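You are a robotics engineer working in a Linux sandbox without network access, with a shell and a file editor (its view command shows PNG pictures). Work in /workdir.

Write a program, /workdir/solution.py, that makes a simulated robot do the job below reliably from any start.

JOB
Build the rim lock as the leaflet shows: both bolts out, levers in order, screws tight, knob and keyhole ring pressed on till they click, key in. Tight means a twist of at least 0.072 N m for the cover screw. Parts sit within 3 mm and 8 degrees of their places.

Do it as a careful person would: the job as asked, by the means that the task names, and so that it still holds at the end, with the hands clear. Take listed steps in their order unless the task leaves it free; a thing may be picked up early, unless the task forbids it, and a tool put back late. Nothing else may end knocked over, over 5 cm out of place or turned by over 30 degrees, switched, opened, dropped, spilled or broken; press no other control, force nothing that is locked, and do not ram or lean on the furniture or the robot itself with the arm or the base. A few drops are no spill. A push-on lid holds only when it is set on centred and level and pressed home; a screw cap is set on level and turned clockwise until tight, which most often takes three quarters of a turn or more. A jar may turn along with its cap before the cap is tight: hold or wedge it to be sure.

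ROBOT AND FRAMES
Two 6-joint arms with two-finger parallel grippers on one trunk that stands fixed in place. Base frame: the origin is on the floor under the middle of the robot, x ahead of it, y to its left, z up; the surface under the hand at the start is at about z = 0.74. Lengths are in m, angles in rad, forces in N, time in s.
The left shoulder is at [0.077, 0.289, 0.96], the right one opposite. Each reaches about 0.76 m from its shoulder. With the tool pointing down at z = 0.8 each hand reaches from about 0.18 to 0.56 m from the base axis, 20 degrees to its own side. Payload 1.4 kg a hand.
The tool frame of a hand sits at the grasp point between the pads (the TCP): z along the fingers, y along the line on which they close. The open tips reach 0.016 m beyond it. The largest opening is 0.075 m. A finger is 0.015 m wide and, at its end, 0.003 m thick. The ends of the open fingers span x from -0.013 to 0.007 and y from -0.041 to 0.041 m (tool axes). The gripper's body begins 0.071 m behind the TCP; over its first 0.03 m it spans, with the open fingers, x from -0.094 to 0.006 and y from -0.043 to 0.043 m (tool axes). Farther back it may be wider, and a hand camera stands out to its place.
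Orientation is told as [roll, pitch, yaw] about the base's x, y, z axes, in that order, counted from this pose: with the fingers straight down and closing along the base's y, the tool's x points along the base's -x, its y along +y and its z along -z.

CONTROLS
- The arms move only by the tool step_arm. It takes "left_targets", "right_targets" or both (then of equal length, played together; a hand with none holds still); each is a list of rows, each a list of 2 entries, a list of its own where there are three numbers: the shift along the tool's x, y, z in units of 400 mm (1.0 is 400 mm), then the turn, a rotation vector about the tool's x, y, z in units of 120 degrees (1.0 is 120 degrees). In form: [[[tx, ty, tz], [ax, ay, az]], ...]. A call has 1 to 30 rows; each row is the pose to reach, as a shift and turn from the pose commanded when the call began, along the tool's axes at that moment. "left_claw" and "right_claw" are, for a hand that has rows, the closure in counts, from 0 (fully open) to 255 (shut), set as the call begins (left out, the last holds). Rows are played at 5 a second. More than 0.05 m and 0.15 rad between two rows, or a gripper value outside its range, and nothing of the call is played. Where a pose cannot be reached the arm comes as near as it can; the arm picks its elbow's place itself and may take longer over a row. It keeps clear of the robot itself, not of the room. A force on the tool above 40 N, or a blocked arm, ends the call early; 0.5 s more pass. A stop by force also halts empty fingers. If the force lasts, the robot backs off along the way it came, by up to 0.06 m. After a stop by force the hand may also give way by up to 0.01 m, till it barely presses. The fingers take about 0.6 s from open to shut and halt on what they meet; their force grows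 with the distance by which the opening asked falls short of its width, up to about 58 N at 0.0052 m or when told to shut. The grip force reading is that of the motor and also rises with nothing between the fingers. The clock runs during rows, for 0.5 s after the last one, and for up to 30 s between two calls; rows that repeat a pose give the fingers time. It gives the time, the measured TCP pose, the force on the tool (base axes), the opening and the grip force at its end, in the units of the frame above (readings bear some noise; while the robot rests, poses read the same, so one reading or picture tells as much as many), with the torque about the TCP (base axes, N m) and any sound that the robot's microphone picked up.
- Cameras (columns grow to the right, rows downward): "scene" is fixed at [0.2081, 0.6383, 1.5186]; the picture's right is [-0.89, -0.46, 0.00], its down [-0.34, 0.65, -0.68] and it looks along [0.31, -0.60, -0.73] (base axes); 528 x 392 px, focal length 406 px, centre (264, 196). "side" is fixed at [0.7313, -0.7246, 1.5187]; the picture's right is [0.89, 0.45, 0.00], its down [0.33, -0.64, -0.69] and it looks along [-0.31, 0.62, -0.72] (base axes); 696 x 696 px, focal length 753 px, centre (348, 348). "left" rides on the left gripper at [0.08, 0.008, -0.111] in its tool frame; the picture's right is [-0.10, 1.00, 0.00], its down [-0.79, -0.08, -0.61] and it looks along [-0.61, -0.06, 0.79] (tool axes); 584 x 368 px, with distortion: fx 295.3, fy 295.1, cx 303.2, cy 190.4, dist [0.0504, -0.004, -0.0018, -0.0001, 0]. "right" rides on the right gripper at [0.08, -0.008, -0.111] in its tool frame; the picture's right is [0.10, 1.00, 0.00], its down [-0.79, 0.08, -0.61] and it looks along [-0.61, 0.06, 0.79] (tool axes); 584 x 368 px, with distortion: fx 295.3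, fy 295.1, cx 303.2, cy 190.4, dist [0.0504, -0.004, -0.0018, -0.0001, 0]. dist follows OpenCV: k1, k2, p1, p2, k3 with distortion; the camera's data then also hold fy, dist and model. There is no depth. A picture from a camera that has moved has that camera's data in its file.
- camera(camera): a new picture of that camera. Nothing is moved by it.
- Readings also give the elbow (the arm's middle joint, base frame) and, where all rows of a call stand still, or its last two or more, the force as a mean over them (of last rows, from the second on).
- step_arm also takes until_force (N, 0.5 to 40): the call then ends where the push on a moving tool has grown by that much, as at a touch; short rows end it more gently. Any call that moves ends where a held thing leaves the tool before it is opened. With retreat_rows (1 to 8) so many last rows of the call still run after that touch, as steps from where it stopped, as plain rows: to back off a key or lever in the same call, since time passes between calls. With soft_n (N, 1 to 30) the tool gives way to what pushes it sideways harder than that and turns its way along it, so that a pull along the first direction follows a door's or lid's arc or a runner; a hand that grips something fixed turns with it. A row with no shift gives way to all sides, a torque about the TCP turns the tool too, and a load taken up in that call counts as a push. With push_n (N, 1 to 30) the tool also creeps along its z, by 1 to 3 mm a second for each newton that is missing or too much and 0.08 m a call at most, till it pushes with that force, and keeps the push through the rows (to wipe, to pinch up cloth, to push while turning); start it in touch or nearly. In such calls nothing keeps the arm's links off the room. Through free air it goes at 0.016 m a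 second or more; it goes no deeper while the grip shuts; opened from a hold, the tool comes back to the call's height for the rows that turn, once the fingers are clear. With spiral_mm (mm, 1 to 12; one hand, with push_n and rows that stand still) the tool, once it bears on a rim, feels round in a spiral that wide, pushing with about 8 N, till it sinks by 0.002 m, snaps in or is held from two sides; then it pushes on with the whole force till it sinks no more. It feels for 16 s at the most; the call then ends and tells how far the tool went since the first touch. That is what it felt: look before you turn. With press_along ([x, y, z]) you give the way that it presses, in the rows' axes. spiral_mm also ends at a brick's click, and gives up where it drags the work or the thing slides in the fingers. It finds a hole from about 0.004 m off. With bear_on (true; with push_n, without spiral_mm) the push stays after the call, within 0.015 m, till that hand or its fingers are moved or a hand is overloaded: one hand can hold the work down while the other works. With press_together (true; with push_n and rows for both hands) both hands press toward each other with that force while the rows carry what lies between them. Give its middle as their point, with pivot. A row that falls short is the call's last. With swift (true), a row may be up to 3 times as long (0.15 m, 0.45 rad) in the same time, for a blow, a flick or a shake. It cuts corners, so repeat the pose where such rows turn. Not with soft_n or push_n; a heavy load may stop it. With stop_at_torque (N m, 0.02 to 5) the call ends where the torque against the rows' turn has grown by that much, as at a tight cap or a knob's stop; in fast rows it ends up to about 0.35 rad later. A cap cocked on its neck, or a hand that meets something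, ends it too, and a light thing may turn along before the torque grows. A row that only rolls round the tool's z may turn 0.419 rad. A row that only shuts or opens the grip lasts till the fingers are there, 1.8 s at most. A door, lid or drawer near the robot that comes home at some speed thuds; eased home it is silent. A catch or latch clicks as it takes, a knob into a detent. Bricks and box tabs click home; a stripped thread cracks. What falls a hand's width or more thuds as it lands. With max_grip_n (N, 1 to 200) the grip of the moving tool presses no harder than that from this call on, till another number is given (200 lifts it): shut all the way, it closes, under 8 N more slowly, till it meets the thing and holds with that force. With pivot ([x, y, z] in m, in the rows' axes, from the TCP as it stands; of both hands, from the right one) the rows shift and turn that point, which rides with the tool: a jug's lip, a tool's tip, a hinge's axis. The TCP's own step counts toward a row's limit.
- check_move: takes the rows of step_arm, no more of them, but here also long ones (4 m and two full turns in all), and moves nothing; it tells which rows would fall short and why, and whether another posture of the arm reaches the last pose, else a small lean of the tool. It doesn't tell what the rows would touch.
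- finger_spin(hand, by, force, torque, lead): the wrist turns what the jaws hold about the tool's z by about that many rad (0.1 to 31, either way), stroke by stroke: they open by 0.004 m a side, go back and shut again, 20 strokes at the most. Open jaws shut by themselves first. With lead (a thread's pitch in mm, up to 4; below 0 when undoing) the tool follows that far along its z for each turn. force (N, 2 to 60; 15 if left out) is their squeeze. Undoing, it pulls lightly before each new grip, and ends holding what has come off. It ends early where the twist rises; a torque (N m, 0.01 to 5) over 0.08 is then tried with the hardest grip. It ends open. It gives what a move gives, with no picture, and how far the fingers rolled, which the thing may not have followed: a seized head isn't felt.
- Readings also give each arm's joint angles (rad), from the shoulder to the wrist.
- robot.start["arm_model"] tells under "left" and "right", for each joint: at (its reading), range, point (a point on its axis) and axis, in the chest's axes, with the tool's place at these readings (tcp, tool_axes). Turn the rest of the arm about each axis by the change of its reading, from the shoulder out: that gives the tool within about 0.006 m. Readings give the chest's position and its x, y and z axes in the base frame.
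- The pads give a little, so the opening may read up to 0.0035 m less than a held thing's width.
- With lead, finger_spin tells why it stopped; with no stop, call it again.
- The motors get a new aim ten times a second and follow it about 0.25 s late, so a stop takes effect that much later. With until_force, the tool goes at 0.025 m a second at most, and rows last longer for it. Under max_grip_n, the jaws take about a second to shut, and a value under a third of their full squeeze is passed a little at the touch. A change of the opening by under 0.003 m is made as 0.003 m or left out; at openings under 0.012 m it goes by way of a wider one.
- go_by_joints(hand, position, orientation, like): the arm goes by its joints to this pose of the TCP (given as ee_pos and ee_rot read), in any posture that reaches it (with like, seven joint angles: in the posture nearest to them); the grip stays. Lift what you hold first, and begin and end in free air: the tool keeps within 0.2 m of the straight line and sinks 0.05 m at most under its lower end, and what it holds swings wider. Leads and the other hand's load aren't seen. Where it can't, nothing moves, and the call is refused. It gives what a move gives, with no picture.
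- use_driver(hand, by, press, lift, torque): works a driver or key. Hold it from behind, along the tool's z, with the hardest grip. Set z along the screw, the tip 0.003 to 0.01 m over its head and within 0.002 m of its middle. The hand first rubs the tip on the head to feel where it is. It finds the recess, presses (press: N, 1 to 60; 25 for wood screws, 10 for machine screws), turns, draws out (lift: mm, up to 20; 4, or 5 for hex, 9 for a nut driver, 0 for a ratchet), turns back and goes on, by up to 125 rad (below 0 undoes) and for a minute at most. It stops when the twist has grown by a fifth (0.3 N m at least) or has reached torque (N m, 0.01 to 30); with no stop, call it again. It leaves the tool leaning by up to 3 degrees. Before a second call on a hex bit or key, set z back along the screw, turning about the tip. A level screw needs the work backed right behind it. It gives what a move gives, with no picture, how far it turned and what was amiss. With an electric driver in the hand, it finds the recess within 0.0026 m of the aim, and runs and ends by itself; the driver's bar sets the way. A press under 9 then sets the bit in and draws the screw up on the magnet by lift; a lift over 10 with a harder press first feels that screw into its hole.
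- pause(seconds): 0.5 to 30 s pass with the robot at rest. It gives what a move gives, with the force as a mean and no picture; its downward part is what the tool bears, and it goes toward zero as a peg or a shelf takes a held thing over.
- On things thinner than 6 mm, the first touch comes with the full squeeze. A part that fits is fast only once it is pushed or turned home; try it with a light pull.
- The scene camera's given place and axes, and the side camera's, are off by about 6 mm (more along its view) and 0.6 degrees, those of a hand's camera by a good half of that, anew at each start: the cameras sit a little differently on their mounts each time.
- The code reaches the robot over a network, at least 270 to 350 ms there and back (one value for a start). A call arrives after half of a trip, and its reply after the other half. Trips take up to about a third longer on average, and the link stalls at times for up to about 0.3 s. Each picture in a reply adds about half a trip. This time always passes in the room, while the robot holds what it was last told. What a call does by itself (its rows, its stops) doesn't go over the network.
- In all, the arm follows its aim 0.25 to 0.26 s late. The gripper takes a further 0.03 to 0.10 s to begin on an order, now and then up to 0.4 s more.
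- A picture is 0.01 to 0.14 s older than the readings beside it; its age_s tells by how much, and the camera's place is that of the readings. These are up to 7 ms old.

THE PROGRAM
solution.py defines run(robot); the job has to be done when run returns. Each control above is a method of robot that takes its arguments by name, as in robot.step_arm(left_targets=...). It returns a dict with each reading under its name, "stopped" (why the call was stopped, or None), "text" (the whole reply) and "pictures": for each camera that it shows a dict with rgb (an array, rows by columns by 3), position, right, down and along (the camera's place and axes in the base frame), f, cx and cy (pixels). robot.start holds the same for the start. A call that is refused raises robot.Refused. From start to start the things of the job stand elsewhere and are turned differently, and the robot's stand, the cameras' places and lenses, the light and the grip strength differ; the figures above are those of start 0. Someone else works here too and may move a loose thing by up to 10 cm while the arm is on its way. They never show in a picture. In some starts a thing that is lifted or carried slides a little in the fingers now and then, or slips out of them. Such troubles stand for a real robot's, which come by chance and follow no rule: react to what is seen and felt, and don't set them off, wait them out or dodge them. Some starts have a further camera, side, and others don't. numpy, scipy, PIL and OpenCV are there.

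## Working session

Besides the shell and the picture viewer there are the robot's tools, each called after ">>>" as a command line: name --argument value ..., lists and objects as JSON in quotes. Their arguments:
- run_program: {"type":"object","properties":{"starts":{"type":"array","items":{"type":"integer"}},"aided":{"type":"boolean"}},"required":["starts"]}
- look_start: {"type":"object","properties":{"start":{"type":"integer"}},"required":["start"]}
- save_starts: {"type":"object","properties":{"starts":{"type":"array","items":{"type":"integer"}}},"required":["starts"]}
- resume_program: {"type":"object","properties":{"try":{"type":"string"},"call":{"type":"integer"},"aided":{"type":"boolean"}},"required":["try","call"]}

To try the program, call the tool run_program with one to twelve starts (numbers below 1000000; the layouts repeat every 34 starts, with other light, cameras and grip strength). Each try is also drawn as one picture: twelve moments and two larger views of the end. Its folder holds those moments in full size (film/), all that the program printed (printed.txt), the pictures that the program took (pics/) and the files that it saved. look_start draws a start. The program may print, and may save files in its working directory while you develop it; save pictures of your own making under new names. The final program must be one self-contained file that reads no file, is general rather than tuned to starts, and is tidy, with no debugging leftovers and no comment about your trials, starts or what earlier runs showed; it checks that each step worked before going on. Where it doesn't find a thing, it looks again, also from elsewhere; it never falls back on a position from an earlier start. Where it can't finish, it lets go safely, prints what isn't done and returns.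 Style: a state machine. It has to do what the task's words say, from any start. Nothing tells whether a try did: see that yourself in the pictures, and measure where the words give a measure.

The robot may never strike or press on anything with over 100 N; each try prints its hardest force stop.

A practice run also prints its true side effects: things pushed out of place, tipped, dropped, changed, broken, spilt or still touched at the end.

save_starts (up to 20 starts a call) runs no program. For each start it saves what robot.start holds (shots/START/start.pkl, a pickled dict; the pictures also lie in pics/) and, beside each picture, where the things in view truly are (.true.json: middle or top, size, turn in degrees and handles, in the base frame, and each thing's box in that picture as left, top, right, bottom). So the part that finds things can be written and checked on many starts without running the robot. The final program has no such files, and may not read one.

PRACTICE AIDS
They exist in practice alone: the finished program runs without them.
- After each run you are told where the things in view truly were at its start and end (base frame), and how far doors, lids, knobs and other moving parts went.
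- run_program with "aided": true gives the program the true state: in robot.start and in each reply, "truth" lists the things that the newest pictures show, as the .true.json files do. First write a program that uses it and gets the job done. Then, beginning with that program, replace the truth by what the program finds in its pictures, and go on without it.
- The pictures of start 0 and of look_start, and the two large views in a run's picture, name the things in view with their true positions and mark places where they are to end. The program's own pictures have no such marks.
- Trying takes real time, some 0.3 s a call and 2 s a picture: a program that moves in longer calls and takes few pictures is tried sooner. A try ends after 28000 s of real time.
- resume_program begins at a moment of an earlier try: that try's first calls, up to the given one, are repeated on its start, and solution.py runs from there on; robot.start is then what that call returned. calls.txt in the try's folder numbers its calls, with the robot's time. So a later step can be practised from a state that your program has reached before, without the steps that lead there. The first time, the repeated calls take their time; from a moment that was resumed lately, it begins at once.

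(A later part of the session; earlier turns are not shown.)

```bash
cd /workdir && cat src/e_find.py
```

```text
# ---------------------------------------------------------------- finding things by their colours

def ramp(values, low, high):
    return np.clip((values - low) / (high - low), 0, 1)


def sharpness(sights):
    """How large the table looks along some lines of sight; 1 from 250 mm straight above."""
    return np.abs(sights[..., 2]) * 250 / (sights ** 2).sum(-1)


def silhouette(view, things, grow):
    """Marks the pixels that some things may cover."""
    mask = np.zeros(view.rgb.shape[:2], np.uint8)
    for shape, where in things:
        for corners in shape.corners:
            points = apply(where, corners)
            points = points[(points - view.eye) @ view.camera[:3, 2] > 10]
            if len(points) > 2:
                cv2.fillConvexPoly(mask, cv2.convexHull(np.rint(view.project(points)).astype(np.int32)), 1)
    return cv2.dilate(mask, np.ones((2 * grow + 1,) * 2, np.uint8)) > 0


def clarity(view, cameras, spots):
    """From 0 to 1, how well each spot on the table would show if a picture were taken from each of some poses."""
    free = np.pad(~silhouette(view, view.hand_shapes(), 14)[14:-14, 14:-14], 14).astype(np.float32)
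    return np.array([sample(free, view.project(apply(view.camera @ inv(camera), spots))) * past_platform(spots, camera[:3, 3])
                     * ramp(sharpness(spots - camera[:3, 3]), 0.28, 0.55).astype(np.float32) for camera in cameras])


class Masks:
    """Pictures with values from 0 to 1, by name. They are kept packed, since there are many."""

    def __init__(self, **masks):
        self.packed = {}
        for name, mask in masks.items():
            self[name] = mask

    def __setitem__(self, name, mask):
        self.packed[name] = zlib.compress((mask * 255).astype(np.uint8).tobytes(), 1), mask.shape

    def __getitem__(self, name):
        data, shape = self.packed[name]
        return np.frombuffer(zlib.decompress(data), np.uint8).reshape(shape) / np.float32(255)


def materials(view):
    """How much each pixel looks like each material, judged against the table near it."""
    tints = view.tints(0.8)
    light, green, blue = np.moveaxis(tints, -1, 0)
    free = ~silhouette(view, view.hand_shapes(), 4) & past_platform(view.ground(TABLE), view.eye)
    teal = free & (green > 0.1) & (green < 0.45) & (blue < 0.7 * green + 0.02) & (blue > -0.15)
    usual = np.median(tints[teal], axis=0) if teal.sum() > 500 else np.array([4.9, 0.2, 0.0])
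    plain = free & (np.abs(green - usual[1]) < 0.09) & (np.abs(blue - usual[2]) < 0.06)
    bright = (light > usual[0] + 0.3) & (green > -0.03) & (blue > -0.15)
    broad = cv2.morphologyEx((bright | ~free).astype(np.uint8), cv2.MORPH_OPEN, np.ones((61, 61), np.uint8)) > 0
    sunlit = free & bright & (broad | (green > 0.06))
    weights = ((plain & (light > usual[0] - 0.25)) | sunlit).astype(np.float32)[..., None]
    sums = cv2.GaussianBlur(np.dstack([tints * weights, weights]), (0, 0), 14)
    light, green, blue = np.moveaxis(tints - (sums[..., :3] + 0.01 * usual) / (sums[..., 3:] + 0.01), -1, 0)
    warm = ramp(-green - blue, 0.22, 0.42) * ramp(-blue, 0.02, 0.1)
    dark = ramp(-light, -0.3, -0.1) * ramp(blue - green, 0.1, 0.2) * (1 - warm)
    gloom = np.maximum(-light - 0.25, 0)    # a deep shadow is bluish
    foreign = np.maximum(ramp(-green - 0.1 * gloom, 0.04, 0.11), ramp(np.abs(blue - 0.35 * gloom), 0.1, 0.2))
    glaring = ramp(light, 0.05, 0.25) * foreign
    return Masks(free=free, table=1 - foreign, any=foreign, warm=warm, dark=dark, steel=foreign * (1 - warm),
                 brass=np.maximum(warm, glaring), white=glaring * ramp(blue, -0.22, -0.12),
                 yellow=ramp(-blue, 0.3, 0.5) * ramp(-green, 0.1, 0.2), red=ramp(blue - green, 0.5, 0.8),
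                 green=ramp(green - blue, 0.25, 0.5), blue=ramp(blue, 0.2, 0.35))


class Chart:
    """What some pictures show of a level plane, seen from above.

    For each material named, `looks` tells from -1 to 1 how much each cell looks like it; slightly below 0 where it was not seen.
    """
    CELL = 2.0
    LOW, HIGH = np.array([130.0, -660.0]), np.array([830.0, 600.0])

    def __init__(self, views, height, known, *names):
        eyes = np.array([view.eye[:2] for view in views])
        self.low = np.maximum(self.LOW, eyes.min(0) - 420)
        axes = [np.arange(a, b, self.CELL) for a, b in zip(self.low, np.minimum(self.HIGH, eyes.max(0) + 420))]
        self.cells = np.dstack([*np.meshgrid(*axes, indexing="ij"), np.full([len(a) for a in axes], height)])
        votes, weights = -0.0002, 0.001
        for view in views:
            view.materials = view.materials or materials(view)
            uv = view.project(self.cells).astype(np.float32)
            clear = view.materials["free"] * ~silhouette(view, known, 2)
            weight = cv2.remap(clear, uv, None, cv2.INTER_LINEAR) * sharpness(self.cells - view.eye).astype(np.float32) ** 4
            shares = np.array([cv2.remap(view.materials[name], uv, None, cv2.INTER_LINEAR) for name in names])
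            votes, weights = votes + weight * (2 * shares - 1), weights + weight
        self.looks = votes / weights


def table_top(looks):
    """Marks the cells of a chart that lie within the table's edges, given how much each looks like the table."""
    plain, patch = (looks > 0.3).astype(np.uint8), np.ones((11, 11), np.uint8)
    plain = cv2.morphologyEx(plain, cv2.MORPH_OPEN, patch, borderValue=0)
    return plain.any() and cv2.fillConvexPoly(plain, cv2.convexHull(cv2.findNonZero(plain)), 1) > 0


def stencils(shape, rest, yaws):
    """For each yaw, weights over the shape's footprint and over a band round it."""
    stride = 2 if shape.radius > 50 else 1
    voxels = stride * np.argwhere(shape.voxels[::stride, ::stride, ::stride])
    points = apply(rest, shape.origin + (voxels + 0.5) * shape.VOXEL)[:, :2]
    half = int(np.linalg.norm(points, axis=1).max() / Chart.CELL) + 10
    fine = np.zeros((4 * (2 * half + 1),) * 2, np.uint8)
    fine[tuple((4 * (points / Chart.CELL + half + 0.5)).astype(int).T)] = 1
    fine = cv2.morphologyEx(fine, cv2.MORPH_CLOSE, np.ones((3, 3), np.uint8))
    away = ndimage.distance_transform_edt(1 - fine) * Chart.CELL / 4
    masks = np.dstack([fine, (away > 2 + shape.radius / 60) & (away < 7 + shape.radius / 20)]).astype(np.float32)
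    masks = cv2.resize(masks, None, fx=0.25, fy=0.25, interpolation=cv2.INTER_AREA)
    for yaw in yaws:
        turned = cv2.warpAffine(masks, cv2.getRotationMatrix2D((half, half), yaw, 1), masks.shape[:2])
        yield np.moveaxis(turned / turned.sum((0, 1)), -1, 0)


def likely_places(part, rest, views, known, count, possible=None):
    """The places at which the colours best suit the part, as (suitability, frame on the table)."""
    mark = part.mark or part.shape
    chart = Chart(views, TABLE + apply(rest, mark.centre)[2], known, part.colour, part.ground or part.colour)
    inside, around = chart.looks[0], chart.looks[1] * (1 if part.ground else -1)
    top = table_top(around) if part.ground == "table" else True
    if part.cue == "tint":    # it might be the end of something larger
        around = around - 4 * np.maximum(-around - 0.25, 0)
    yaws = [0.0] if part.is_round(rest) else np.arange(0, 360, np.clip(600 / mark.radius, 4, 20))
    best, headings = np.full_like(inside, -1), np.zeros_like(inside)
    for yaw, (inner, outer) in zip(yaws, stencils(mark, rest, yaws)):
        fit = (cv2.filter2D(inside, -1, inner, borderType=cv2.BORDER_CONSTANT)
               + cv2.filter2D(around, -1, outer, borderType=cv2.BORDER_CONSTANT)) / 2
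        headings[fit > best], best = yaw, np.maximum(best, fit)
    best *= top & (possible(chart.cells) if possible else True)
    peaks = np.argwhere((best == ndimage.maximum_filter(best, int(mark.radius / 5) + 5)) & (best > 0.22))
    peaks = sorted(map(tuple, peaks), key=lambda cell: -best[cell])[:count]
    return [(best[i, j], flat(*chart.cells[i, j, :2], TABLE, float(headings[i, j]))) for i, j in peaks]


def best_views(views, shape, where, known, count):
    """The pictures that show most of a shape, and show it largest."""
    points = apply(where, shape.some(40))
    worth = [view.sees(points, known).mean() ** 2 * view.eye[2] / np.linalg.norm(view.eye - points.mean(0)) ** 2
             for view in views]
    return [views[k] for k in np.argsort(worth)[::-1][:count] if worth[k] > 0.3 * max(worth)]


def fit_lying(part, guess, views, known):
    """Score and pose of a part that lies about where its colours were seen."""
    shift, yaw = 4 + part.shape.radius / 30, 6 + 400 / part.shape.radius
    match = Match(views, part.shape, known, part.cue)
    frame = pose(apply(guess, part.shape.centre))
    stride = max(1.0, shift / 6)
    yaws = [0] if part.is_round(guess) else steps(yaw, min(5.0, 150 * stride / part.shape.radius))
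    guess = match.search(guess, frame, steps(shift, stride), steps(shift, stride), [0], [0], [0], yaws)
    if part.rock:
        for scale in (1, 0.5):
            rock = steps(part.rock * scale, 4 * scale)
            guess = match.search(guess, frame, *[steps(6 * scale, 3 * scale)] * 2, rock, rock, rock, steps(2, 2) * scale)
    found = match.refine(guess, frame, part.looseness + sigmas((0, 0, 0.8), 0))
    return match.score(found), found


def score_singly(part, where, views, known):
    """A part's mean score by both cues in each picture by itself, since each camera may be a little off."""
    matches = [Match([view], part.shape, known, cue) for view in views for cue in ("shade", "tint")]
    frame, doubt = pose(apply(where, part.shape.centre)), sigmas((1.5, 1.5, 0.5), (0.3, 0.3, 3))
    return np.mean([match.score(match.refine(where, frame, doubt)) for match in matches])


def sunk_share(shape, where, things):
    """The share of a shape that would lie within some other things."""
    return (gaps(apply(where, shape.some(100)), things) < 0.5).mean()


def search(part, rest, views, known, possible):
    """Sightings of a part as (likelihood, pose), the best first."""
    sightings, middle = [], pose(apply(rest, (part.mark or part.shape).centre) * (1, 1, 0))
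    for suitability, place in likely_places(part, rest, views, known, 6 if part.cue == "tint" else 3, possible):
        chosen = best_views(views, part.shape, place @ rest, known, 3)
        score, found = max((fit_lying(part, place @ middle @ flat(0, 0, 0, flip) @ inv(middle) @ rest, chosen, known)
                            for flip in ((0,) if part.is_round(rest) else (0, 180))), key=lambda fit: fit[0])
        if sunk_share(part.shape, found, known) < (0.4 if part.cue == "tint" else 0.15):
            score = score_singly(part, found, chosen, known) if part.cue == "tint" and chosen else score
            sightings.append((score * suitability, found))
    return sorted(sightings, key=lambda s: -s[0])
```

```bash
cd /workdir && cat src/k_hunt.py
```

```text
# ---------------------------------------------------------------- looking for a part that has gone astray

def novelty(view, before):
    """From 0 to 1, how much each pixel differs from an earlier picture from the same place, shadows aside."""
    now = view.tints(0.9)
    then = sample(before.tints(0.9), before.project(view.ground(TABLE + 20)))
    then += np.median((now - then)[::4, ::4], axis=(0, 1))
    low, high = (spread(then, np.ones((3, 3), np.uint8)) for spread in (cv2.erode, cv2.dilate))
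    change = np.maximum(np.maximum(now - high, (low - now) * np.float32([0.25, 1, 1])), 0)
    return ramp(np.linalg.norm(change / (0.2, 0.06, 0.06), axis=2), 0.4, 1.1)


def jostled(poses, centre, spread, rng):
    """The poses, each shifted and turned at random about a point of the thing."""
    twists = rng.normal(size=(len(poses), 6)) * spread * (rng.random((len(poses), 6)) < 0.6)
    result = poses.copy()
    result[:, :3, :3] = rot(twists[:, 3:]) @ poses[:, :3, :3]
    result[:, :3, 3] += twists[:, :3] + (poses - result)[:, :3, :3] @ centre
    return result


class Hunt:
    """Looks for a part that may lie anywhere and anyhow, by its colour and by what has changed on the bench."""
    POINTS = 300

    def __init__(self, bench, part, leniency=1.0):
        self.bench, self.part, self.leniency = bench, part, leniency
        self.revisited, self.tried, self.finds = {}, [], []
        self.last = apply(part.last_seen, part.shape.centre)

    # ---- pictures

    def add(self, view, before=None):
        """Works out, from -1 to 1, how much each pixel of a picture speaks for the part."""
        bench, part = self.bench, self.part
        view.materials = materials(view)
        table, free, own = (view.materials[name] for name in ("table", "free", part.colour))
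        table *= 1 - own * (part.colour == "green")
        unlike = [thing for thing in bench.things if part.colour in ("red", "green", "blue") or (
            thing is not bench.case and part.colour in ("brass", "yellow") and thing.colour in ("dark", "steel"))]
        known = silhouette(view, bench.others(part), 2) | (bench.clutter.gap(view.ground(TABLE + 3)) < 3)
        pro, con = np.where(known, own * ~silhouette(view, bench.others(part, *unlike), 2), 1 - table), table
        if before and before.scene[part] is not None:
            stale = [(thing.shape, then) for thing, then in before.scene.items()
                     if then is not None and (thing is part or not np.array_equal(then, thing.where))]
            stale += [(thing.shape, thing.where) for thing, then in before.scene.items()
                      if thing.where is not None and thing is not part and not np.array_equal(then, thing.where)]
            fresh, changed = ~silhouette(view, stale, 3), novelty(view, before)
            pro = np.where(fresh, changed * (1 - table), pro)
            con = np.maximum(con, fresh * (1 - 0.7 * own))
        view.signs = (free * (pro - (1 - pro) * con)).astype(np.float32)
        view.materials["sought"] = (1 + view.signs) / 2
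        return view

    def revisit(self, before):
        if before not in self.revisited:
            view = self.bench.look_from(before.arm, before.arm.true_pose(before.reading))
            self.revisited[before] = self.add(self.bench.register(view) if before in self.bench.lock_views else view, before)
        return self.revisited[before]

    # ---- poses

    def agreement(self, views, where):
        """From -1 to 1, how much the pixels that a pose covers speak for the part."""
        points, others = apply(where, (self.part.mark or self.part.shape).some(self.POINTS)), self.bench.others(self.part)
        signs = np.concatenate([sample(view.signs, view.project(points))[view.sees(points + Z, others)] for view in views])
        return signs.sum() / (len(signs) + 10)

    def room(self, points):
        return np.minimum(gaps(points, self.bench.others(self.part)), points[..., 2] - TABLE)

    def likelihood(self, views, poses):
        """How well each pose covers the signs of the part, and rests on something without sinking into it."""
        shape = self.part.shape
        points = apply_each(poses, shape.some(self.POINTS))
        cell, covered = 1.3 * np.sqrt(shape.area / self.POINTS), 0.0
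        for view in views:
            uv = view.project(points)
            size = cell * view.focal[0] / np.linalg.norm(points[0, 0] - view.eye)
            cells = (uv // size).astype(int) % 32 @ (32, 1) + 1024 * np.arange(len(poses))[:, None]
            covered += (sample(view.signs, uv) / np.bincount(cells.ravel())[cells]).sum(1)
        room = self.room(points[:, :100] + Z)
        return covered * cell ** 2 / (shape.area / 4 * len(views)) - 2 * (room < 0).mean(1) - 0.03 * room.min(1).clip(2)

    def rough_poses(self, views, spot):
        """A few unlike poses near a spot that suit the signs, by random search."""
        part, shape, rng = self.part, self.part.shape, np.random.default_rng(0)
        square = np.tile(Rotation.create_group("O").as_matrix(), (100, 1, 1))
        turns = np.concatenate([Rotation.random(1200, random_state=0).as_matrix(),
                                spun(2, rng.uniform(0, 2 * np.pi, len(square)))[:, :3, :3] @ square])
        poses = np.array([lying(shape, r, TABLE) for r in turns])
        poses[:, :2, 3] += spot[:2] + rng.normal(size=(len(poses), 2)) * (4 + shape.radius / 5)
        poses[:, 2, 3] += rng.uniform(-0.3, 1, len(poses)).clip(0) * min(self.bench.roof(spot[None])[0] - TABLE, 45)
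        scores = np.concatenate([self.likelihood(views, some) for some in np.array_split(poses, 4)])
        for count, scale in zip(np.geomspace(120, 24, 22).astype(int), np.geomspace(1, 0.1, 22)):
            best = np.argsort(-scores)[:count]
            tries = jostled(np.repeat(poses[best], 9, 0), shape.centre, scale * sigmas(6 + shape.radius / 6, 25), rng)
            tries[::9] = poses[best]
            results = self.likelihood(views, tries).reshape(count, 9)
            poses, scores = tries[results.argmax(1) + 9 * np.arange(count)], results.max(1)
        unlike = []
        for where in poses[np.argsort(-scores)]:
            if all(np.dot(part.apart(where, other), (3, 1)) > 14 for other in unlike):
                unlike.append(where)
        middle = pose(shape.centre)
        flips = [unlike[0] @ middle @ pose(r=turn(axis, 180)) @ inv(middle) for axis in (X, Y, Z)]
        return unlike[:6] + flips

    def settled(self, views, where):
        """Slides a pose along the line of sight till it rests on something, since pictures tell distances poorly."""
        points, slides = apply(where, self.part.shape.skin), steps(10, 0.5)
        sight = unit(sum(unit(view.eye - points.mean(0)) for view in views))
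        room = self.room(points + slides[:, None, None] * sight).min(1)
        return shifted(where, sight * slides[np.argmin(np.abs(room - 0.3).clip(0.6) + np.abs(slides) / 4)])

    def polished(self, views, where):
        """Score and mean pose of the fits to each picture by itself, since each camera may be a little off."""
        centre = self.part.shape.centre
        matches = [self.bench.match([view], self.part, where) for view in views]
        fits = [match.refine(where, pose(apply(where, centre)), sigmas((1.5, 1.5, 0.5), 1.5)) for match in matches]
        twist = np.mean([twist_between(where, fit, centre) for fit in fits], axis=0)
        return np.mean([match.score(fit) for match, fit in zip(matches, fits)]), nudged(where, twist, apply(where, centre))

    def fit(self, views, guess):
        match, frame = self.bench.match(views, self.part, guess), pose(apply(guess, self.part.shape.centre), guess[:3, :3])
        swing = steps(1, 1) * min(8.0, 200 / self.part.shape.radius)
        found = match.search(guess, frame, *[steps(3, 1.5)] * 3, swing, swing, swing)
        found = match.refine(match.refine(found, frame, sigmas(2, 4)), frame, sigmas(2, 4), (1, 0.7, 0.7))
        resting, floating = self.polished(views, self.settled(views, found)), self.polished(views, found)
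        return resting if resting[0] > 0.85 * floating[0] else floating

    def convincing(self, score, agreement):
        least = self.part.least_score
        return score > self.leniency * least and score + 0.4 * agreement > np.sqrt(self.leniency) * (least + 0.13)

    def is_decoy(self, score, where):
        """An empty hole looks a little like the screw that belongs in it."""
        seats = [self.bench.case.where @ part.home for part in self.bench.parts if part.finish == "screw"]
        return self.part.finish == "screw" and score < 0.43 and min(self.part.apart(where, seat)[0] for seat in seats) < 8

    def examine(self, spot):
        """Takes a close look at a spot, and tells whether the part is there beyond doubt."""
        bench, part = self.bench, self.part
        self.tried.append(spot)
        close = [self.add(bench.register(view) if bench.over_lock(spot, 70) else view) for view in bench.look_twice(spot)]
        if not close:
            return False
        if bench.over_lock(spot, 40):
            close += map(self.revisit, bench.lock_views)
        views = list(dict.fromkeys(close + best_views(list(self.revisited.values()), part.shape, pose(spot), [], 2)))
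        home, guesses = bench.case.where @ part.home, self.rough_poses(views, spot)
        guesses += [home] if bench.over_lock(spot, 0) else [part.nearest_rest(guess) for guess in guesses[:1] + guesses[-3:]]
        guesses += [part.last_seen] * int(np.linalg.norm(spot - self.last) < 30)
        fits = [self.fit(close, guess) for guess in guesses]
        fits = [(0 if self.is_decoy(score, where) else score, where) for score, where in fits]
        merits = ([score + 0.06 * (part.rests_at(where, 3) or part.apart(where, home)[0] < 3) for score, where in fits]
                  + 0.2 * self.likelihood(views, np.array([where for _, where in fits])))
        return self.note(views, *fits[merits.argmax()])

    def note(self, views, score, where):
        """Keeps a fit that may be the part. It is worth less in mid-air, in clutter, or where finds have come to nothing."""
        bench, part = self.bench, self.part
        middle, skin = apply(where, part.shape.centre), apply(where, part.shape.skin)
        letdowns = sum(np.linalg.norm(middle - other) < 30 for other in part.found_at)
        unmoved = not letdowns and np.linalg.norm(middle - self.last) < 8 and part.rests_at(part.last_seen, 2)
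        agreement = 1.0 if unmoved else self.agreement(views, where)    # steel may mirror the table
        if not (self.convincing(score, agreement) and bench.off_leaflet(middle) and (agreement > 0.15 or bench.over_lock(middle, 0))):
            return False
        worth = (score + 0.1 * agreement + 0.15 * unmoved - 0.04 * min(letdowns, 3)
                 - 0.005 * max(self.room(skin).min() - 4, 0) - 0.12 * (bench.clutter.gap(skin) < 3).mean())
        self.finds.append((worth, where))
        return worth > (2 if part.colour == "steel" else 1) * part.least_score + 0.02

    # ---- searches

    def suspects(self):
        """The spots at which the pictures show signs of the part, the likeliest first."""
        shape, chart = self.part.shape, Chart(self.revisited.values(), TABLE + 12, [], "sought")
        size = (3 + shape.radius / 2.5) / Chart.CELL
        shares = cv2.GaussianBlur(chart.looks[0].clip(0), (0, 0), size) * 2 * np.pi * (size * Chart.CELL) ** 2 / (shape.area / 6)
        shares *= self.bench.off_leaflet(chart.cells) & (platform_gap(chart.cells) > -5)
        peaks = (shares == ndimage.maximum_filter(shares, int(3 * size))) & (shares > 0.15)
        ranks = np.abs(np.log(shares[peaks])) + np.linalg.norm((chart.cells[peaks] - self.last)[:, :2], axis=1) / 150
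        return chart.cells[peaks][np.argsort(ranks)]

    def look_into(self, spots, count):
        fresh = (spot for spot in spots if all(np.linalg.norm((spot - other)[:2]) > 15 for other in self.tried))
        return any(map(self.examine, itertools.islice(fresh, count)))

    def search(self, befores):
        for before in befores:
            self.revisit(before)
        return self.look_into(self.suspects(), 3)

    def search_anew(self):
        self.revisited, self.tried = {view: self.add(view) for view in self.bench.look_round()}, []
        sightings = self.bench.sightings(self.part, list(self.revisited))
        return self.look_into([apply(where, self.part.shape.centre) for _, where in sightings], 2) or self.search([])

    def find(self):
        """Looks where the part was last and near there, then all over the bench, and then once more from other places.

        It stops at a find that is beyond doubt, or else takes the best one.
        """
        bench, part = self.bench, self.part
        part.where = None
        near = best_views(bench.bench_views, COVER, flat(*self.last[:2], TABLE), [], 2)
        if not (part.colour == "steel" and part.rests_at(part.last_seen, 2) and self.look_into([self.last], 1)
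                or self.search(bench.lock_views + near[:1] if bench.over_lock(self.last, 90) else near)
                or self.search(bench.lock_views + bench.bench_views) or self.search_anew() or self.finds):
            return False
        _, where = max(self.finds, key=lambda find: find[0])
        skin = apply(where, part.shape.skin)
        alone = gaps(skin, bench.others(part)).min() > 4 and bench.clutter.gap(skin).min() > 2
        part.lay(where, 6 if alone else 2.5)
        part.found_at.append(part.middle)
        return True

    def at_home(self):
        """Looks at the lock from two sides, and tells whether the part is in its place."""
        bench, part = self.bench, self.part
        views, home = [self.revisit(before) for before in bench.lock_views], bench.case.where @ part.home
        slips = steps(6, 1), steps(6, 1), steps(3, 3), [0], [0], steps(9, 3)
        score, part.where = track(bench.match(views, part, home), home, pose(apply(home, part.shape.centre)),
                                  sigmas((1, 1, 1), (1.5, 1.5, 2)), slips)
        return self.convincing(score, self.agreement(views, part.where)) and part.is_in(home)
```

```bash
cd /workdir && cat src/l_job.py
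```

```text
# ---------------------------------------------------------------- the job

class Job:
    """The state machine. Each state is a method that returns the next one, or None at the end."""
    PATIENCE = 12

    def __init__(self, robot):
        self.robot = robot
        self.bench = Bench([Arm(robot, side) for side in ("right", "left")])
        self.part = self.plan = self.hold = self.hunt = None
        self.setbacks, self.uncovered = 0, False

    def step(self, state):
        """Runs one state. A setback leads to recovery, and too many with one part to giving up."""
        try:
            return state()
        except (Setback, ValueError, self.robot.Refused) as setback:
            print(f"{state.__name__}: {setback}")
            self.setbacks += 1
            return self.recover if self.setbacks <= self.PATIENCE else self.give_up

    @property
    def due(self):
        """The part whose turn it is."""
        return next((part for part in self.bench.parts if not part.fitted), None)

    @property
    def home(self):
        return self.bench.case.where @ self.part.home

    @property
    def leniency(self):
        """With each setback, a little less has to show of a part for it to count as seen."""
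        return max(0.9 ** self.setbacks, 0.6)

    # ---- getting hold of a part

    def survey(self):
        for arm in self.bench.arms:
            arm.park()
        self.bench.survey()
        return self.next_part

    def next_part(self):
        self.part = self.due
        if not self.part:
            return self.finish
        return self.find if self.part.where is None or self.part.tumbled else self.choose

    def sighted(self, view):
        """Corrects the pose of the lying part by a close picture, and tells whether that shows it."""
        part = self.part
        doubt = sigmas((1.5, 1.5, 1), (2, 2, 3)) if part.tumbled else sigmas((1.5, 1.5, 0.5), (0.3, 0.3, 3))
        yaws = [0] if part.is_round(part.where) else steps(9, 3)
        score, where = track(self.bench.match([view], part, part.where), part.at_rest(part.where), pose(part.middle),
                             doubt, (steps(7, 1), steps(7, 1), [0], [0], [0], yaws))
        if score > self.leniency * part.least_score:
            part.where = where
        return part.where is where

    def confirm(self, view):
        if not self.sighted(view):
            raise Setback(f"the {self.part.name} is not where it was")

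    def choose(self):
        if self.part is not self.due:
            return self.next_part
        self.part.where = self.part.at_rest(self.part.where)
        self.plan = Planner(self.bench, self.part).best()
        if not np.isfinite(self.plan.cost):
            raise Setback(f"no hand can get at the {self.part.name}")
        return self.pick if self.plan.drag is None else self.drag

    def drag(self):
        arm, part, grip = self.bench.use(self.plan.arm), self.part, self.plan.grip
        arm.set_opening(grip.width)
        arm.travel(shifted(part.where @ grip.tool, 20 * Z))
        self.confirm(arm.look())
        arm.move(shifted(part.where @ grip.tool, 3 * Z), 4.0)
        arm.drag(self.plan.drag)
        part.where = shifted(part.where, self.plan.drag)
        self.setbacks += 1
        return self.find if self.setbacks <= self.PATIENCE else self.give_up

    def pick(self):
        arm, part, grip = self.bench.use(self.plan.arm), self.part, self.plan.grip
        way = way_in(part.where @ grip.tool)
        opening = roomiest_opening(part.where @ grip.tool, grip.width, grip.slack, self.bench.others())
        arm.set_opening(opening if opening >= grip.width + 11 else grip.width + 14)
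        arm.travel(shifted(part.where @ grip.tool, 45 * way))
        self.confirm(arm.look())
        if opening < grip.width + 11:
            arm.set_opening(opening)
        arm.ease(shifted(part.where @ grip.tool, 18 * way))
        self.confirm(arm.look())
        arm.land(part.where @ grip.tool, way, 12, self.aim_again)
        self.take_hold(arm, grip, part.where)
        self.hold.inspect(arm.look())
        arm.move(shifted(arm.tool, 45 * Z), 8.0)
        self.see_held()
        return self.fit if self.plan.stop is None else self.hand_over if self.plan.taker else self.set_down

    def aim_again(self):
        self.sighted(self.plan.arm.look())
        return self.part.where @ self.plan.grip.tool

    def take_hold(self, arm, grip, where):
        hold = Hold(self.bench, arm, self.part, grip, where)
        if not hold.firm:
            raise Setback(f"the fingers missed the {self.part.name}")
        self.hold = hold

    def see_held(self):
        """Looks at the part in the fingers, and returns the picture."""
        view, hidden = self.hold.arm.look(), self.part.colour == "steel" and not self.hold.grip.final
        if not self.hold.firm or self.hold.inspect(view) < (0 if hidden else 0.8 * self.leniency ** 3 * self.part.least_score):
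            raise Setback(f"the {self.part.name} is not in the fingers as it should be")
        return view

    def let_go(self, way):
        hold, self.hold = self.hold, None
        hold.let_go(way)

    def set_down(self):
        hold, stop, part = self.hold, self.plan.stop, self.part
        self.bench.use(hold.arm).travel(hold.tool_for(shifted(stop, 35 * Z)))
        hold.inspect(hold.arm.look())
        hold.arm.ease(*[hold.tool_for(shifted(stop, height * Z)) for height in (7, 5, 3, 1, 0, -1, -1.5)], force=0.6)
        self.let_go(40 * way_in(hold.arm.tool))
        part.lay(part.where, 5)
        return self.choose if not part.tumbled and self.sighted(hold.arm.look()) else self.find

    def hand_over(self):
        giving, taker, grip, part = self.hold, self.plan.taker, self.plan.taker_grip, self.part
        giver = giving.arm
        giver.travel(giving.tool_for(self.plan.stop))
        self.see_held()
        where, fingers = giving.where, [(shape, giver.tool @ place) for shape, place in hand_shapes(giver.opening)]
        taker.set_opening(roomiest_opening(where @ grip.tool, grip.width, grip.slack, [(part.shape, where), *fingers]))
        taker.travel(where @ grip.tool @ pose(-45 * Z))
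        for back in (18, 0):
            where = giving.seen_from(taker.look())
            taker.land(where @ grip.tool @ pose(-back * Z), -taker.tool[:3, 2], 10)
        self.take_hold(taker, grip, where)
        giving.let_go(-45 * giver.tool[:3, 2])
        self.hold.seen_from(giver.look())
        giver.park()
        self.see_held()
        return self.fit

    # ---- putting it in

    def sight_home(self):
        view = self.see_held()
        return self.bench.sight_lock(view, (self.part.shape, self.hold.where)) @ self.part.home

    def fit(self):
        hold, part, arm = self.hold, self.part, self.hold.arm
        if not Planner(self.bench, part).face_home(hold):
            raise Setback(f"the {part.name} sits badly in the fingers")
        arm.travel(hold.tool_for(shifted(self.home, Z * (part.entry + 18))))
        home = self.sight_home()
        for _ in range(4):
            arm.ease(hold.tool_for(shifted(home, Z * (part.entry + 7))))
            home = self.sight_home()
            if hold.feel_in(home):
                if part.slides:
                    hold.line_up(home)
                self.let_go(Z * (part.entry + 22))
                part.where = shifted(self.home, Z * (4 if part.finish == "screw" else 0))
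                return self.fasten
        raise Setback(f"the {part.name} would not go in")

    def fasten(self):
        if self.part.fast or not self.part.finish:
            return self.check
        return self.screw_down if self.part.finish == "screw" else self.press_home

    def press_home(self):
        part = self.part
        plan = Planner(self.bench, part).for_pressing()
        if not np.isfinite(plan.cost):
            raise Setback(f"no hand can press the {part.name} on")
        arm, grip = self.bench.use(plan.arm), plan.grip
        arm.set_opening(grip.width + grip.slack)
        arm.travel(shifted(self.home @ grip.tool, 25 * Z))
        home = shifted(self.bench.sight_lock(arm.look()) @ part.home, Z)
        arm.land(home @ grip.tool, Z, 12)
        self.take_hold(arm, grip, home)
        arm.press()
        if not arm.clicked:
            raise Setback(f"the {part.name} did not click")
        self.let_go(Z * (part.entry + 22))
        return self.check

    def screw_down(self):
        spinner = Spinner(self.bench, self.part)
        height = spinner.measure()
        for _ in range(7):
            spinner.run_down(max(height, 1.0))
            height = spinner.measure()
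            if height < 2 and spinner.tighten():
                self.part.fast = True
                return self.check
        raise Setback(f"the {self.part.name} would not tighten")

    def check(self):
        hunt = Hunt(self.bench, self.part, self.leniency)
        if not hunt.at_home():
            raise Setback(f"the {self.part.name} is not seen in its place")
        return self.accept(hunt)

    def accept(self, hunt):
        """Notes the part as fitted, and how the lock looks with it."""
        self.part.where, self.part.fitted = self.home, True
        self.bench.lock_views = [hunt.revisit(before).keep(self.bench.things) for before in self.bench.lock_views]
        self.plan, self.setbacks = None, 0
        return self.next_part

    # ---- setbacks

    def recover(self):
        """Gets the empty hands clear. A part that is still held is set down, and any other is looked for."""
        if self.plan:
            self.part.failed_grips += [grip.tool for grip in (self.plan.grip, self.plan.taker_grip) if grip]
            self.plan = None
        if self.hold:
            self.hold.arm.take(self.robot.pause(seconds=1))
            if not self.hold.firm:
                self.part.where, self.hold = self.hold.where, None
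        for arm in self.bench.arms:
            if not arm.parked and not (self.hold and self.hold.arm is arm):
                arm.withdraw()
        if self.part:
            return self.put_back if self.hold else self.find
        return self.next_part if self.bench.lock_views else self.survey

    def put_back(self):
        self.plan = Plan(stop=Planner(self.bench, self.part).way_down(self.hold))
        return self.set_down

    def find(self):
        part, cover = self.part, self.bench.named["cover"]
        if part.where is not None:
            part.last_seen = part.where
        hunt = self.hunt = self.hunt or Hunt(self.bench, part, self.leniency)
        found, self.hunt = hunt.find(), None
        if not found and not (self.uncovered or cover.fitted or cover.where is None):
            return self.uncover
        if not found:
            raise Setback(f"the {part.name} was not found")
        if not part.is_in(self.home):
            return self.choose
        return self.fasten if part.finish and not part.fast else self.accept(hunt)

    def uncover(self):
        """Sets the cover aside, since what is missing may lie under it."""
        missing, self.part, self.uncovered = self.part, self.bench.named["cover"], True
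        missing.last_seen = self.part.where
        self.plan = Planner(self.bench, self.part).aside()
        return self.pick if np.isfinite(self.plan.cost) else self.next_part

    def give_up(self):
        """Sets down what is held, gets the hands clear and says what is left to do."""
        if self.hold and self.step(self.put_back) == self.set_down:
            self.step(self.set_down)
        self.hold = None
        self.step(self.recover)
        self.step(self.finish)
        print("Not done:", ", ".join(part.name for part in self.bench.parts if not part.fitted) or "parking the hands")

    def finish(self):
        for arm in self.bench.arms:
            arm.park()


def run(robot):
    job = Job(robot)
    state = job.survey
    while state:
        state = job.step(state)
```

```bash
cd /workdir && cat src/j_plan.py
```

```text
# ---------------------------------------------------------------- choosing hands and grips

RELEASE = 3.5
HAND = hand_points(0)
SPREAD = hand_points(1) - HAND
SIGHT = np.linspace((80, 0, -111), (15, 0, 16), 10)
MARGIN = np.clip(-HAND[:, 2] - 10, 0, 35) / 5


def moved(tools, by):
    tools = tools.copy()
    tools[..., :3, 3] += by
    return tools


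def hand_at(tools, openings):
    return apply_each(tools, HAND + SPREAD * np.asarray(openings)[..., None, None])


def roomiest_opening(tool, width, least, things):
    """The opening, at least so much over a part's width, that leaves the fingers most room from it and from other things."""
    openings = np.minimum(width + np.arange(least, max(17, least + 1), 1.5), WIDEST)
    points = hand_at(tool[None], openings)
    dip = np.maximum(TABLE + 0.5 - points[..., 2].min(1), 0)
    return openings[np.min([gaps(points, things).min(1), (openings - width) / 2, 9 - 3 * dip], axis=0).argmax()]


def spread_out(tools, costs, count):
    """Indices of up to so many cheap grips that differ in their attitudes."""
    costs, chosen = costs.copy(), []
    while len(chosen) < count and np.isfinite(costs).any():
        chosen.append(costs.argmin())
        likeness = (tools[:, :3, :3] * tools[chosen[-1], :3, :3]).sum((1, 2))
        costs += np.exp((likeness - 3) * 8)
        costs[chosen[-1]] = np.inf
    return np.array(chosen, int)


@dataclass
class Plan:
    """A hand takes a part and puts it home, or sets it down at `stop`, or holds it out there for the other.

    With `drag` it only lays a fingertip on the part and draws it that far.
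    """
    cost: float = np.inf
    arm: Arm = None
    grip: Grip = None
    stop: np.ndarray = None
    taker: Arm = None
    taker_grip: Grip = None
    drag: np.ndarray = None


def cheapest(*plans):
    return min(plans, key=lambda plan: plan.cost, default=Plan())


class Planner:
    """Weighs all grips of a part by reach and clearance, for each hand and each way to its home."""
    RELAY, HANDOVER, DRAG = 3.0, 3.5, 11.0
    MEETING = np.array([330.0, 0.0, TABLE + 190])

    def __init__(self, bench, part):
        self.bench, self.part, self.others = bench, part, bench.others(part)
        grips = [g for g in part.grips if (part.shape.gap(hand_at(g.tool, g.width + g.slack)) - MARGIN).min() > 0.4]
        self.grips = [Grip(twin @ g.tool, g.width, g.slack, g.cost, g.final) for twin in part.twins for g in grips]
        self.tools, self.widths, self.slacks, self.own, final = (np.array([getattr(g, key) for g in self.grips])
                                                                 for key in ("tool", "width", "slack", "cost", "final"))
        self.own += part.shunned(self.tools)
        self.home = {}
        for arm in bench.arms:
            costs = np.full(len(final), np.inf)
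            costs[final] = self.home_costs(arm, self.tools[final], self.widths[final])
            self.home[arm] = np.tile(costs.reshape(len(part.twins), -1).min(0), len(part.twins))

    # ---- what a pose of the hand costs

    def reach_costs(self, arm, tools, rise):
        leeway = np.minimum(arm.leeway(tools), arm.leeway(moved(tools, rise)))
        strain = 1 / np.maximum(leeway, 1)
        return np.where(leeway > 2, 4 * strain + 30 * strain ** 2 + 2.5 * (1 + tools[..., 2, 2]), np.inf)

    def costs(self, arm, tools, widths, slacks, rise, most=400):
        """The cost of each pose of the hand, which comes to it from `rise` away."""
        costs = self.reach_costs(arm, tools, rise)
        ok = np.isfinite(costs) & (platform_gap(apply_each(tools, SIGHT)) > 0).all(1)
        heights = tools[ok, 2, :3] @ HAND.T + tools[ok, 2, :3] @ SPREAD.T * widths[ok, None] + tools[ok, 2, 3:]
        ok[ok] = (heights - MARGIN > TABLE - 0.6).all(1)
        rise = np.broadcast_to(rise, (len(tools), 3))
        for some in np.array_split(np.flatnonzero(ok), ok.sum() // most + 1):
            points = hand_at(tools[some], (widths + slacks)[some])
            spare = (platform_gap(points) - 2 * MARGIN).min(1)
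            free = (self.bench.leaflet_gap(points) > MARGIN).all(1) & (spare > 2)
            room = np.min([(gaps(points + share * rise[some, None], self.others) - MARGIN).min(1)
                           for share in (0, 0.2, 0.5)], axis=0)
            cluttered = (self.bench.clutter.gap(points) < MARGIN + 1).mean(1)
            dip = np.maximum(TABLE - points[..., 2].min(1), 0)
            costs[some] += (np.where(free & (room > 0), np.maximum(3 - room, 0) ** 2 / 4, np.inf)
                            + 4 * np.sqrt(cluttered) + (dip / 1.5) ** 2 + (np.maximum(14 - spare, 0) / 4) ** 2)
        return np.where(ok, costs, np.inf)

    def home_costs(self, arm, tools, widths, lift=0.0):
        home = shifted(self.bench.case.where @ self.part.home, Z * (self.part.drop + lift))
        steepness = unit(apply_each(home @ tools, SIGHT[:1])[:, 0] - apply(home, self.part.tip))[:, 2]
        return (self.costs(arm, home @ tools, widths, RELEASE, Z * (self.part.entry + 15)) + 2 * (1 - steepness)
                + 30 / np.maximum(arm.leeway(home @ tools), 1) ** 2)

    def pick_costs(self, arm, where, among=slice(None)):
        tools = where @ self.tools[among]
        return self.costs(arm, tools, self.widths[among], self.slacks[among], 30 * way_in(tools)) + self.own[among]

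    def down_costs(self, arm, places, tools, widths):
        """What it costs to set the part down in some grips, and by how much it falls as the fingers touch first."""
        falls = np.maximum(TABLE - hand_at(places @ tools, widths)[..., 2].min(1), 0)
        return self.costs(arm, moved(places @ tools, falls[:, None] * Z), widths, 8, 35 * Z) + falls / 3, falls

    # ---- the ways home

    def without_stop(self, picks):
        plans = []
        for arm, costs in picks.items():
            g = np.argmin(costs + self.home[arm])
            plans.append(Plan(costs[g] + self.home[arm][g], arm, self.grips[g]))
        return cheapest(*plans)

    def handovers(self, arm, among):
        """For each of some grips, the best plan that passes the part on to the other hand."""
        taker = next(other for other in self.bench.arms if other is not arm)
        onward = self.home[taker] + self.own
        takes = spread_out(self.tools, onward, 40)
        attitudes = Rotation.random(700, random_state=0).as_matrix()
        stops = np.array([pose(self.MEETING - r @ self.part.shape.centre, r) for r in attitudes])
        give, take = (self.reach_costs(a, t := stops[:, None] @ self.tools[k], -45 * t[..., :3, 2])
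                      + 3 * np.maximum(a.sign * t[..., 1, 2] + 0.4, 0) for a, k in ((arm, among), (taker, takes)))
        plans = []
        for column, g in enumerate(among):
            giver = [(shape, self.tools[g] @ where) for shape, where in hand_shapes(self.widths[g] + RELEASE)]
            room = np.min([(gaps(hand_at(self.tools[takes] @ pose(-Z * back), (self.widths + self.slacks)[takes]), giver)
                            - MARGIN).min(1, initial=99) for back in (0, 15)], axis=0)
            total = give[:, column, None] + take + onward[takes] + np.where(room > 0.5, 3 / np.maximum(room, 0.5), np.inf)
            plans.append(Plan())
            if np.isfinite(total).any():
                stop, t = np.unravel_index(total.argmin(), total.shape)
                plans[-1] = Plan(total.min() + self.HANDOVER, arm, self.grips[g], stops[stop], taker, self.grips[takes[t]])
        return plans

    def with_handover(self, picks):
        plans = []
        for arm, costs in picks.items():
            among = spread_out(self.tools, costs, 25)
            for g, plan in zip(among, self.handovers(arm, among)):
                plan.cost += costs[g]
                plans.append(plan)
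        return cheapest(*plans)

    def free_places(self, rest):
        """Poses on the table, in one attitude, with room all round."""
        rng = np.random.default_rng(len(self.part.failed_grips))
        spots = rng.uniform((250, -400, 0), (520, 400, 360), (2500, 3))
        places = np.array([flat(x, y, TABLE, yaw) @ rest for x, y, yaw in spots])
        points = apply_each(places, self.part.shape.some(60 + self.part.shape.area // 200))
        room = np.minimum(gaps(points, self.others), self.bench.clutter.gap(points)).min(1)
        return places[(room > min(11, room.max() - 0.1)) & (points[..., 0].min(1) > 225)][:600]

    def with_relay(self, picks, rest, onward):
        """The best plan that sets the part down, in that attitude, where a hand can take it better."""
        places = self.free_places(rest)
        upright = 3 * (1 + (rest @ self.tools)[:, 2, 2])
        firsts = {arm: spread_out(self.tools, costs + upright, 30) for arm, costs in picks.items()}
        seconds = {arm: spread_out(self.tools, costs + self.own + upright, 40) for arm, costs in onward.items()}
        rough = sum(np.min([(self.reach_costs(arm, places[:, None] @ self.tools[among], 45 * Z) + costs[arm][among])
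                            .min(1, initial=np.inf) for arm, among in side.items()], axis=0)
                    for side, costs in ((firsts, picks), (seconds, onward)))
        size = np.ptp(apply(rest, self.part.shape.skin), axis=0)
        best, wobble = Plan(), max(size[2] / size[:2].min() - 3, 0)
        for place in places[np.argsort(rough)[:25]]:
            again = min((self.pick_costs(arm, place, among) + onward[arm][among]).min(initial=np.inf)
                        for arm, among in seconds.items())
            for arm, among in firsts.items():
                costs, falls = self.down_costs(arm, place, self.tools[among], self.widths[among])
                total = picks[arm][among] + costs + again + self.RELAY + wobble
                if total.min(initial=np.inf) < best.cost:
                    k = total.argmin()
                    best = Plan(total[k], arm, self.grips[among[k]], shifted(place, falls[k] * Z))
        return best

    def drags(self):
        """The shifts along the bench that have room, and what taking the part costs after each."""
        part = self.part
        points = apply(part.where, part.shape.some(80))
        among = np.flatnonzero((part.where @ self.tools)[:, 2, 2] < -0.5)
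        among = among[::len(among) // 700 + 1]
        for by in (turn(Z, yaw) @ X * length for yaw in range(0, 360, 30) for length in (25, 55, 90)):
            swept = points + np.linspace(by / 6, by, 8)[:, None] + Z
            if gaps(swept, self.others).min() > 0 and self.bench.clutter.gap(swept[-1]).min() > 0 and swept[-1, :, 0].min() > 215:
                cost = min(self.pick_costs(arm, shifted(part.where, by), among).min(initial=np.inf) for arm in self.bench.arms)
                yield by, min(cost, 20 + (part.middle + by)[0] / 50) + np.linalg.norm(by) / 40

    def with_drag(self):
        """The best plan that draws the part, under a fingertip, to where it can be taken."""
        part, plans = self.part, []
        skin = apply(part.where, part.shape.skin)
        crest = skin[skin[:, 2] > skin[:, 2].max() - 1.5]
        turns = Rotation.random(5000, random_state=len(part.failed_grips)).as_matrix()
        drags = sorted(self.drags(), key=lambda drag: drag[1])[:5]
        for arm, opening in itertools.product(self.bench.arms, (0.0, WIDEST)):
            spot = crest[np.argmin(np.linalg.norm(crest - arm.linkage.base, axis=1)
                                   + 2 * np.linalg.norm(crest - part.middle, axis=1))]
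            tips = hand_points(opening)[:20] @ np.swapaxes(turns, 1, 2)
            lowest = np.exp(tips[..., 2:].min(1, keepdims=True) - tips[..., 2:])
            tools = np.array([pose(spot - tip, r) for tip, r in zip((tips * lowest).sum(1) / lowest.sum(1), turns)])
            tools = tools[(turns[:, 2, 2] < -0.3) & (turns[:, 2, 0] < 0.6)]
            widths = np.full(len(tools), opening)
            costs = self.costs(arm, tools, widths, 0, 20 * Z) + opening / 50 + part.shunned(inv(part.where) @ tools)
            among = np.argsort(costs)[:60]
            for by, onward in drags:
                total = costs[among] + sum(self.costs(arm, moved(tools[among], share * by), widths[among], 0, 20 * Z)
                                           for share in (0.5, 1)) / 4
                tool = inv(part.where) @ tools[among[total.argmin()]]
                plans.append(Plan(total.min() + onward + self.DRAG, arm, Grip(tool, opening, 0, 0, False), drag=by))
        return cheapest(*plans)

    def for_pressing(self):
        """The hand and grip that take the part most nearly upright in its home."""
        home = self.bench.case.where @ self.part.home
        slants = np.degrees(np.arccos(np.clip(-(home @ self.tools)[:, 2, 2], -1, 1)))
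        return self.without_stop({arm: self.pick_costs(arm, home) + slants for arm in self.bench.arms})

    def aside(self):
        """The best plan that only sets the part down somewhere else."""
        picks = {arm: self.pick_costs(arm, self.part.where) for arm in self.bench.arms}
        return self.with_relay(picks, lying(self.part.shape), self.home)

    def best(self):
        part = self.part
        picks = {arm: self.pick_costs(arm, part.where) for arm in self.bench.arms}
        upright = lying(part.shape, part.nearest_rest(part.where)[:3, :3])
        plan = self.without_stop(picks)
        if plan.cost > self.RELAY + 1.5:
            plan = cheapest(plan, self.with_relay(picks, upright, self.home))
        if plan.cost > self.HANDOVER + 3:
            plan = cheapest(plan, self.with_handover(picks))
        if not np.isfinite(plan.cost):
            rest = lying(part.shape, part.where[:3, :3])
            onward = {arm: np.full(len(self.grips), np.inf) for arm in self.bench.arms}
            for arm, costs in onward.items():
                among = spread_out(self.tools, self.own + 10 * (1 + (rest @ self.tools)[:, 2, 2]), 25)
                costs[among] = [p.cost for p in self.handovers(arm, among)]
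            plan = self.with_relay(picks, rest, onward)
        return plan if plan.cost < self.DRAG + 4 else cheapest(plan, self.with_drag())

    def face_home(self, hold):
        """Takes the held part as that of its twins which goes home best, and tells whether it can go home at all."""
        in_hands = hold.in_hand @ self.part.twins
        costs = self.home_costs(hold.arm, np.linalg.inv(in_hands), np.full(len(in_hands), hold.grip.width), 2.0)
        hold.in_hand, hold.seat = in_hands[costs.argmin()], hold.seat @ self.part.twins[costs.argmin()]
        return np.isfinite(costs.min())

    def way_down(self, hold):
        """A place on the table for a part that is in a hand, in its usual attitude if that can be."""
        shape = self.part.shape
        hanging = lying(shape, HAND_DOWN @ hold.in_hand[:3, :3], TABLE)
        for attitude in (self.part.nearest_rest(hanging), hanging, hold.where):
            places = self.free_places(lying(shape, attitude[:3, :3]))
            costs, falls = self.down_costs(hold.arm, places, inv(hold.in_hand), np.full(len(places), hold.arm.opening))
            if np.isfinite(costs).any():
                return shifted(places[costs.argmin()], falls[costs.argmin()] * Z)
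        raise Setback(f"there is no place to set the {self.part.name} down")
```

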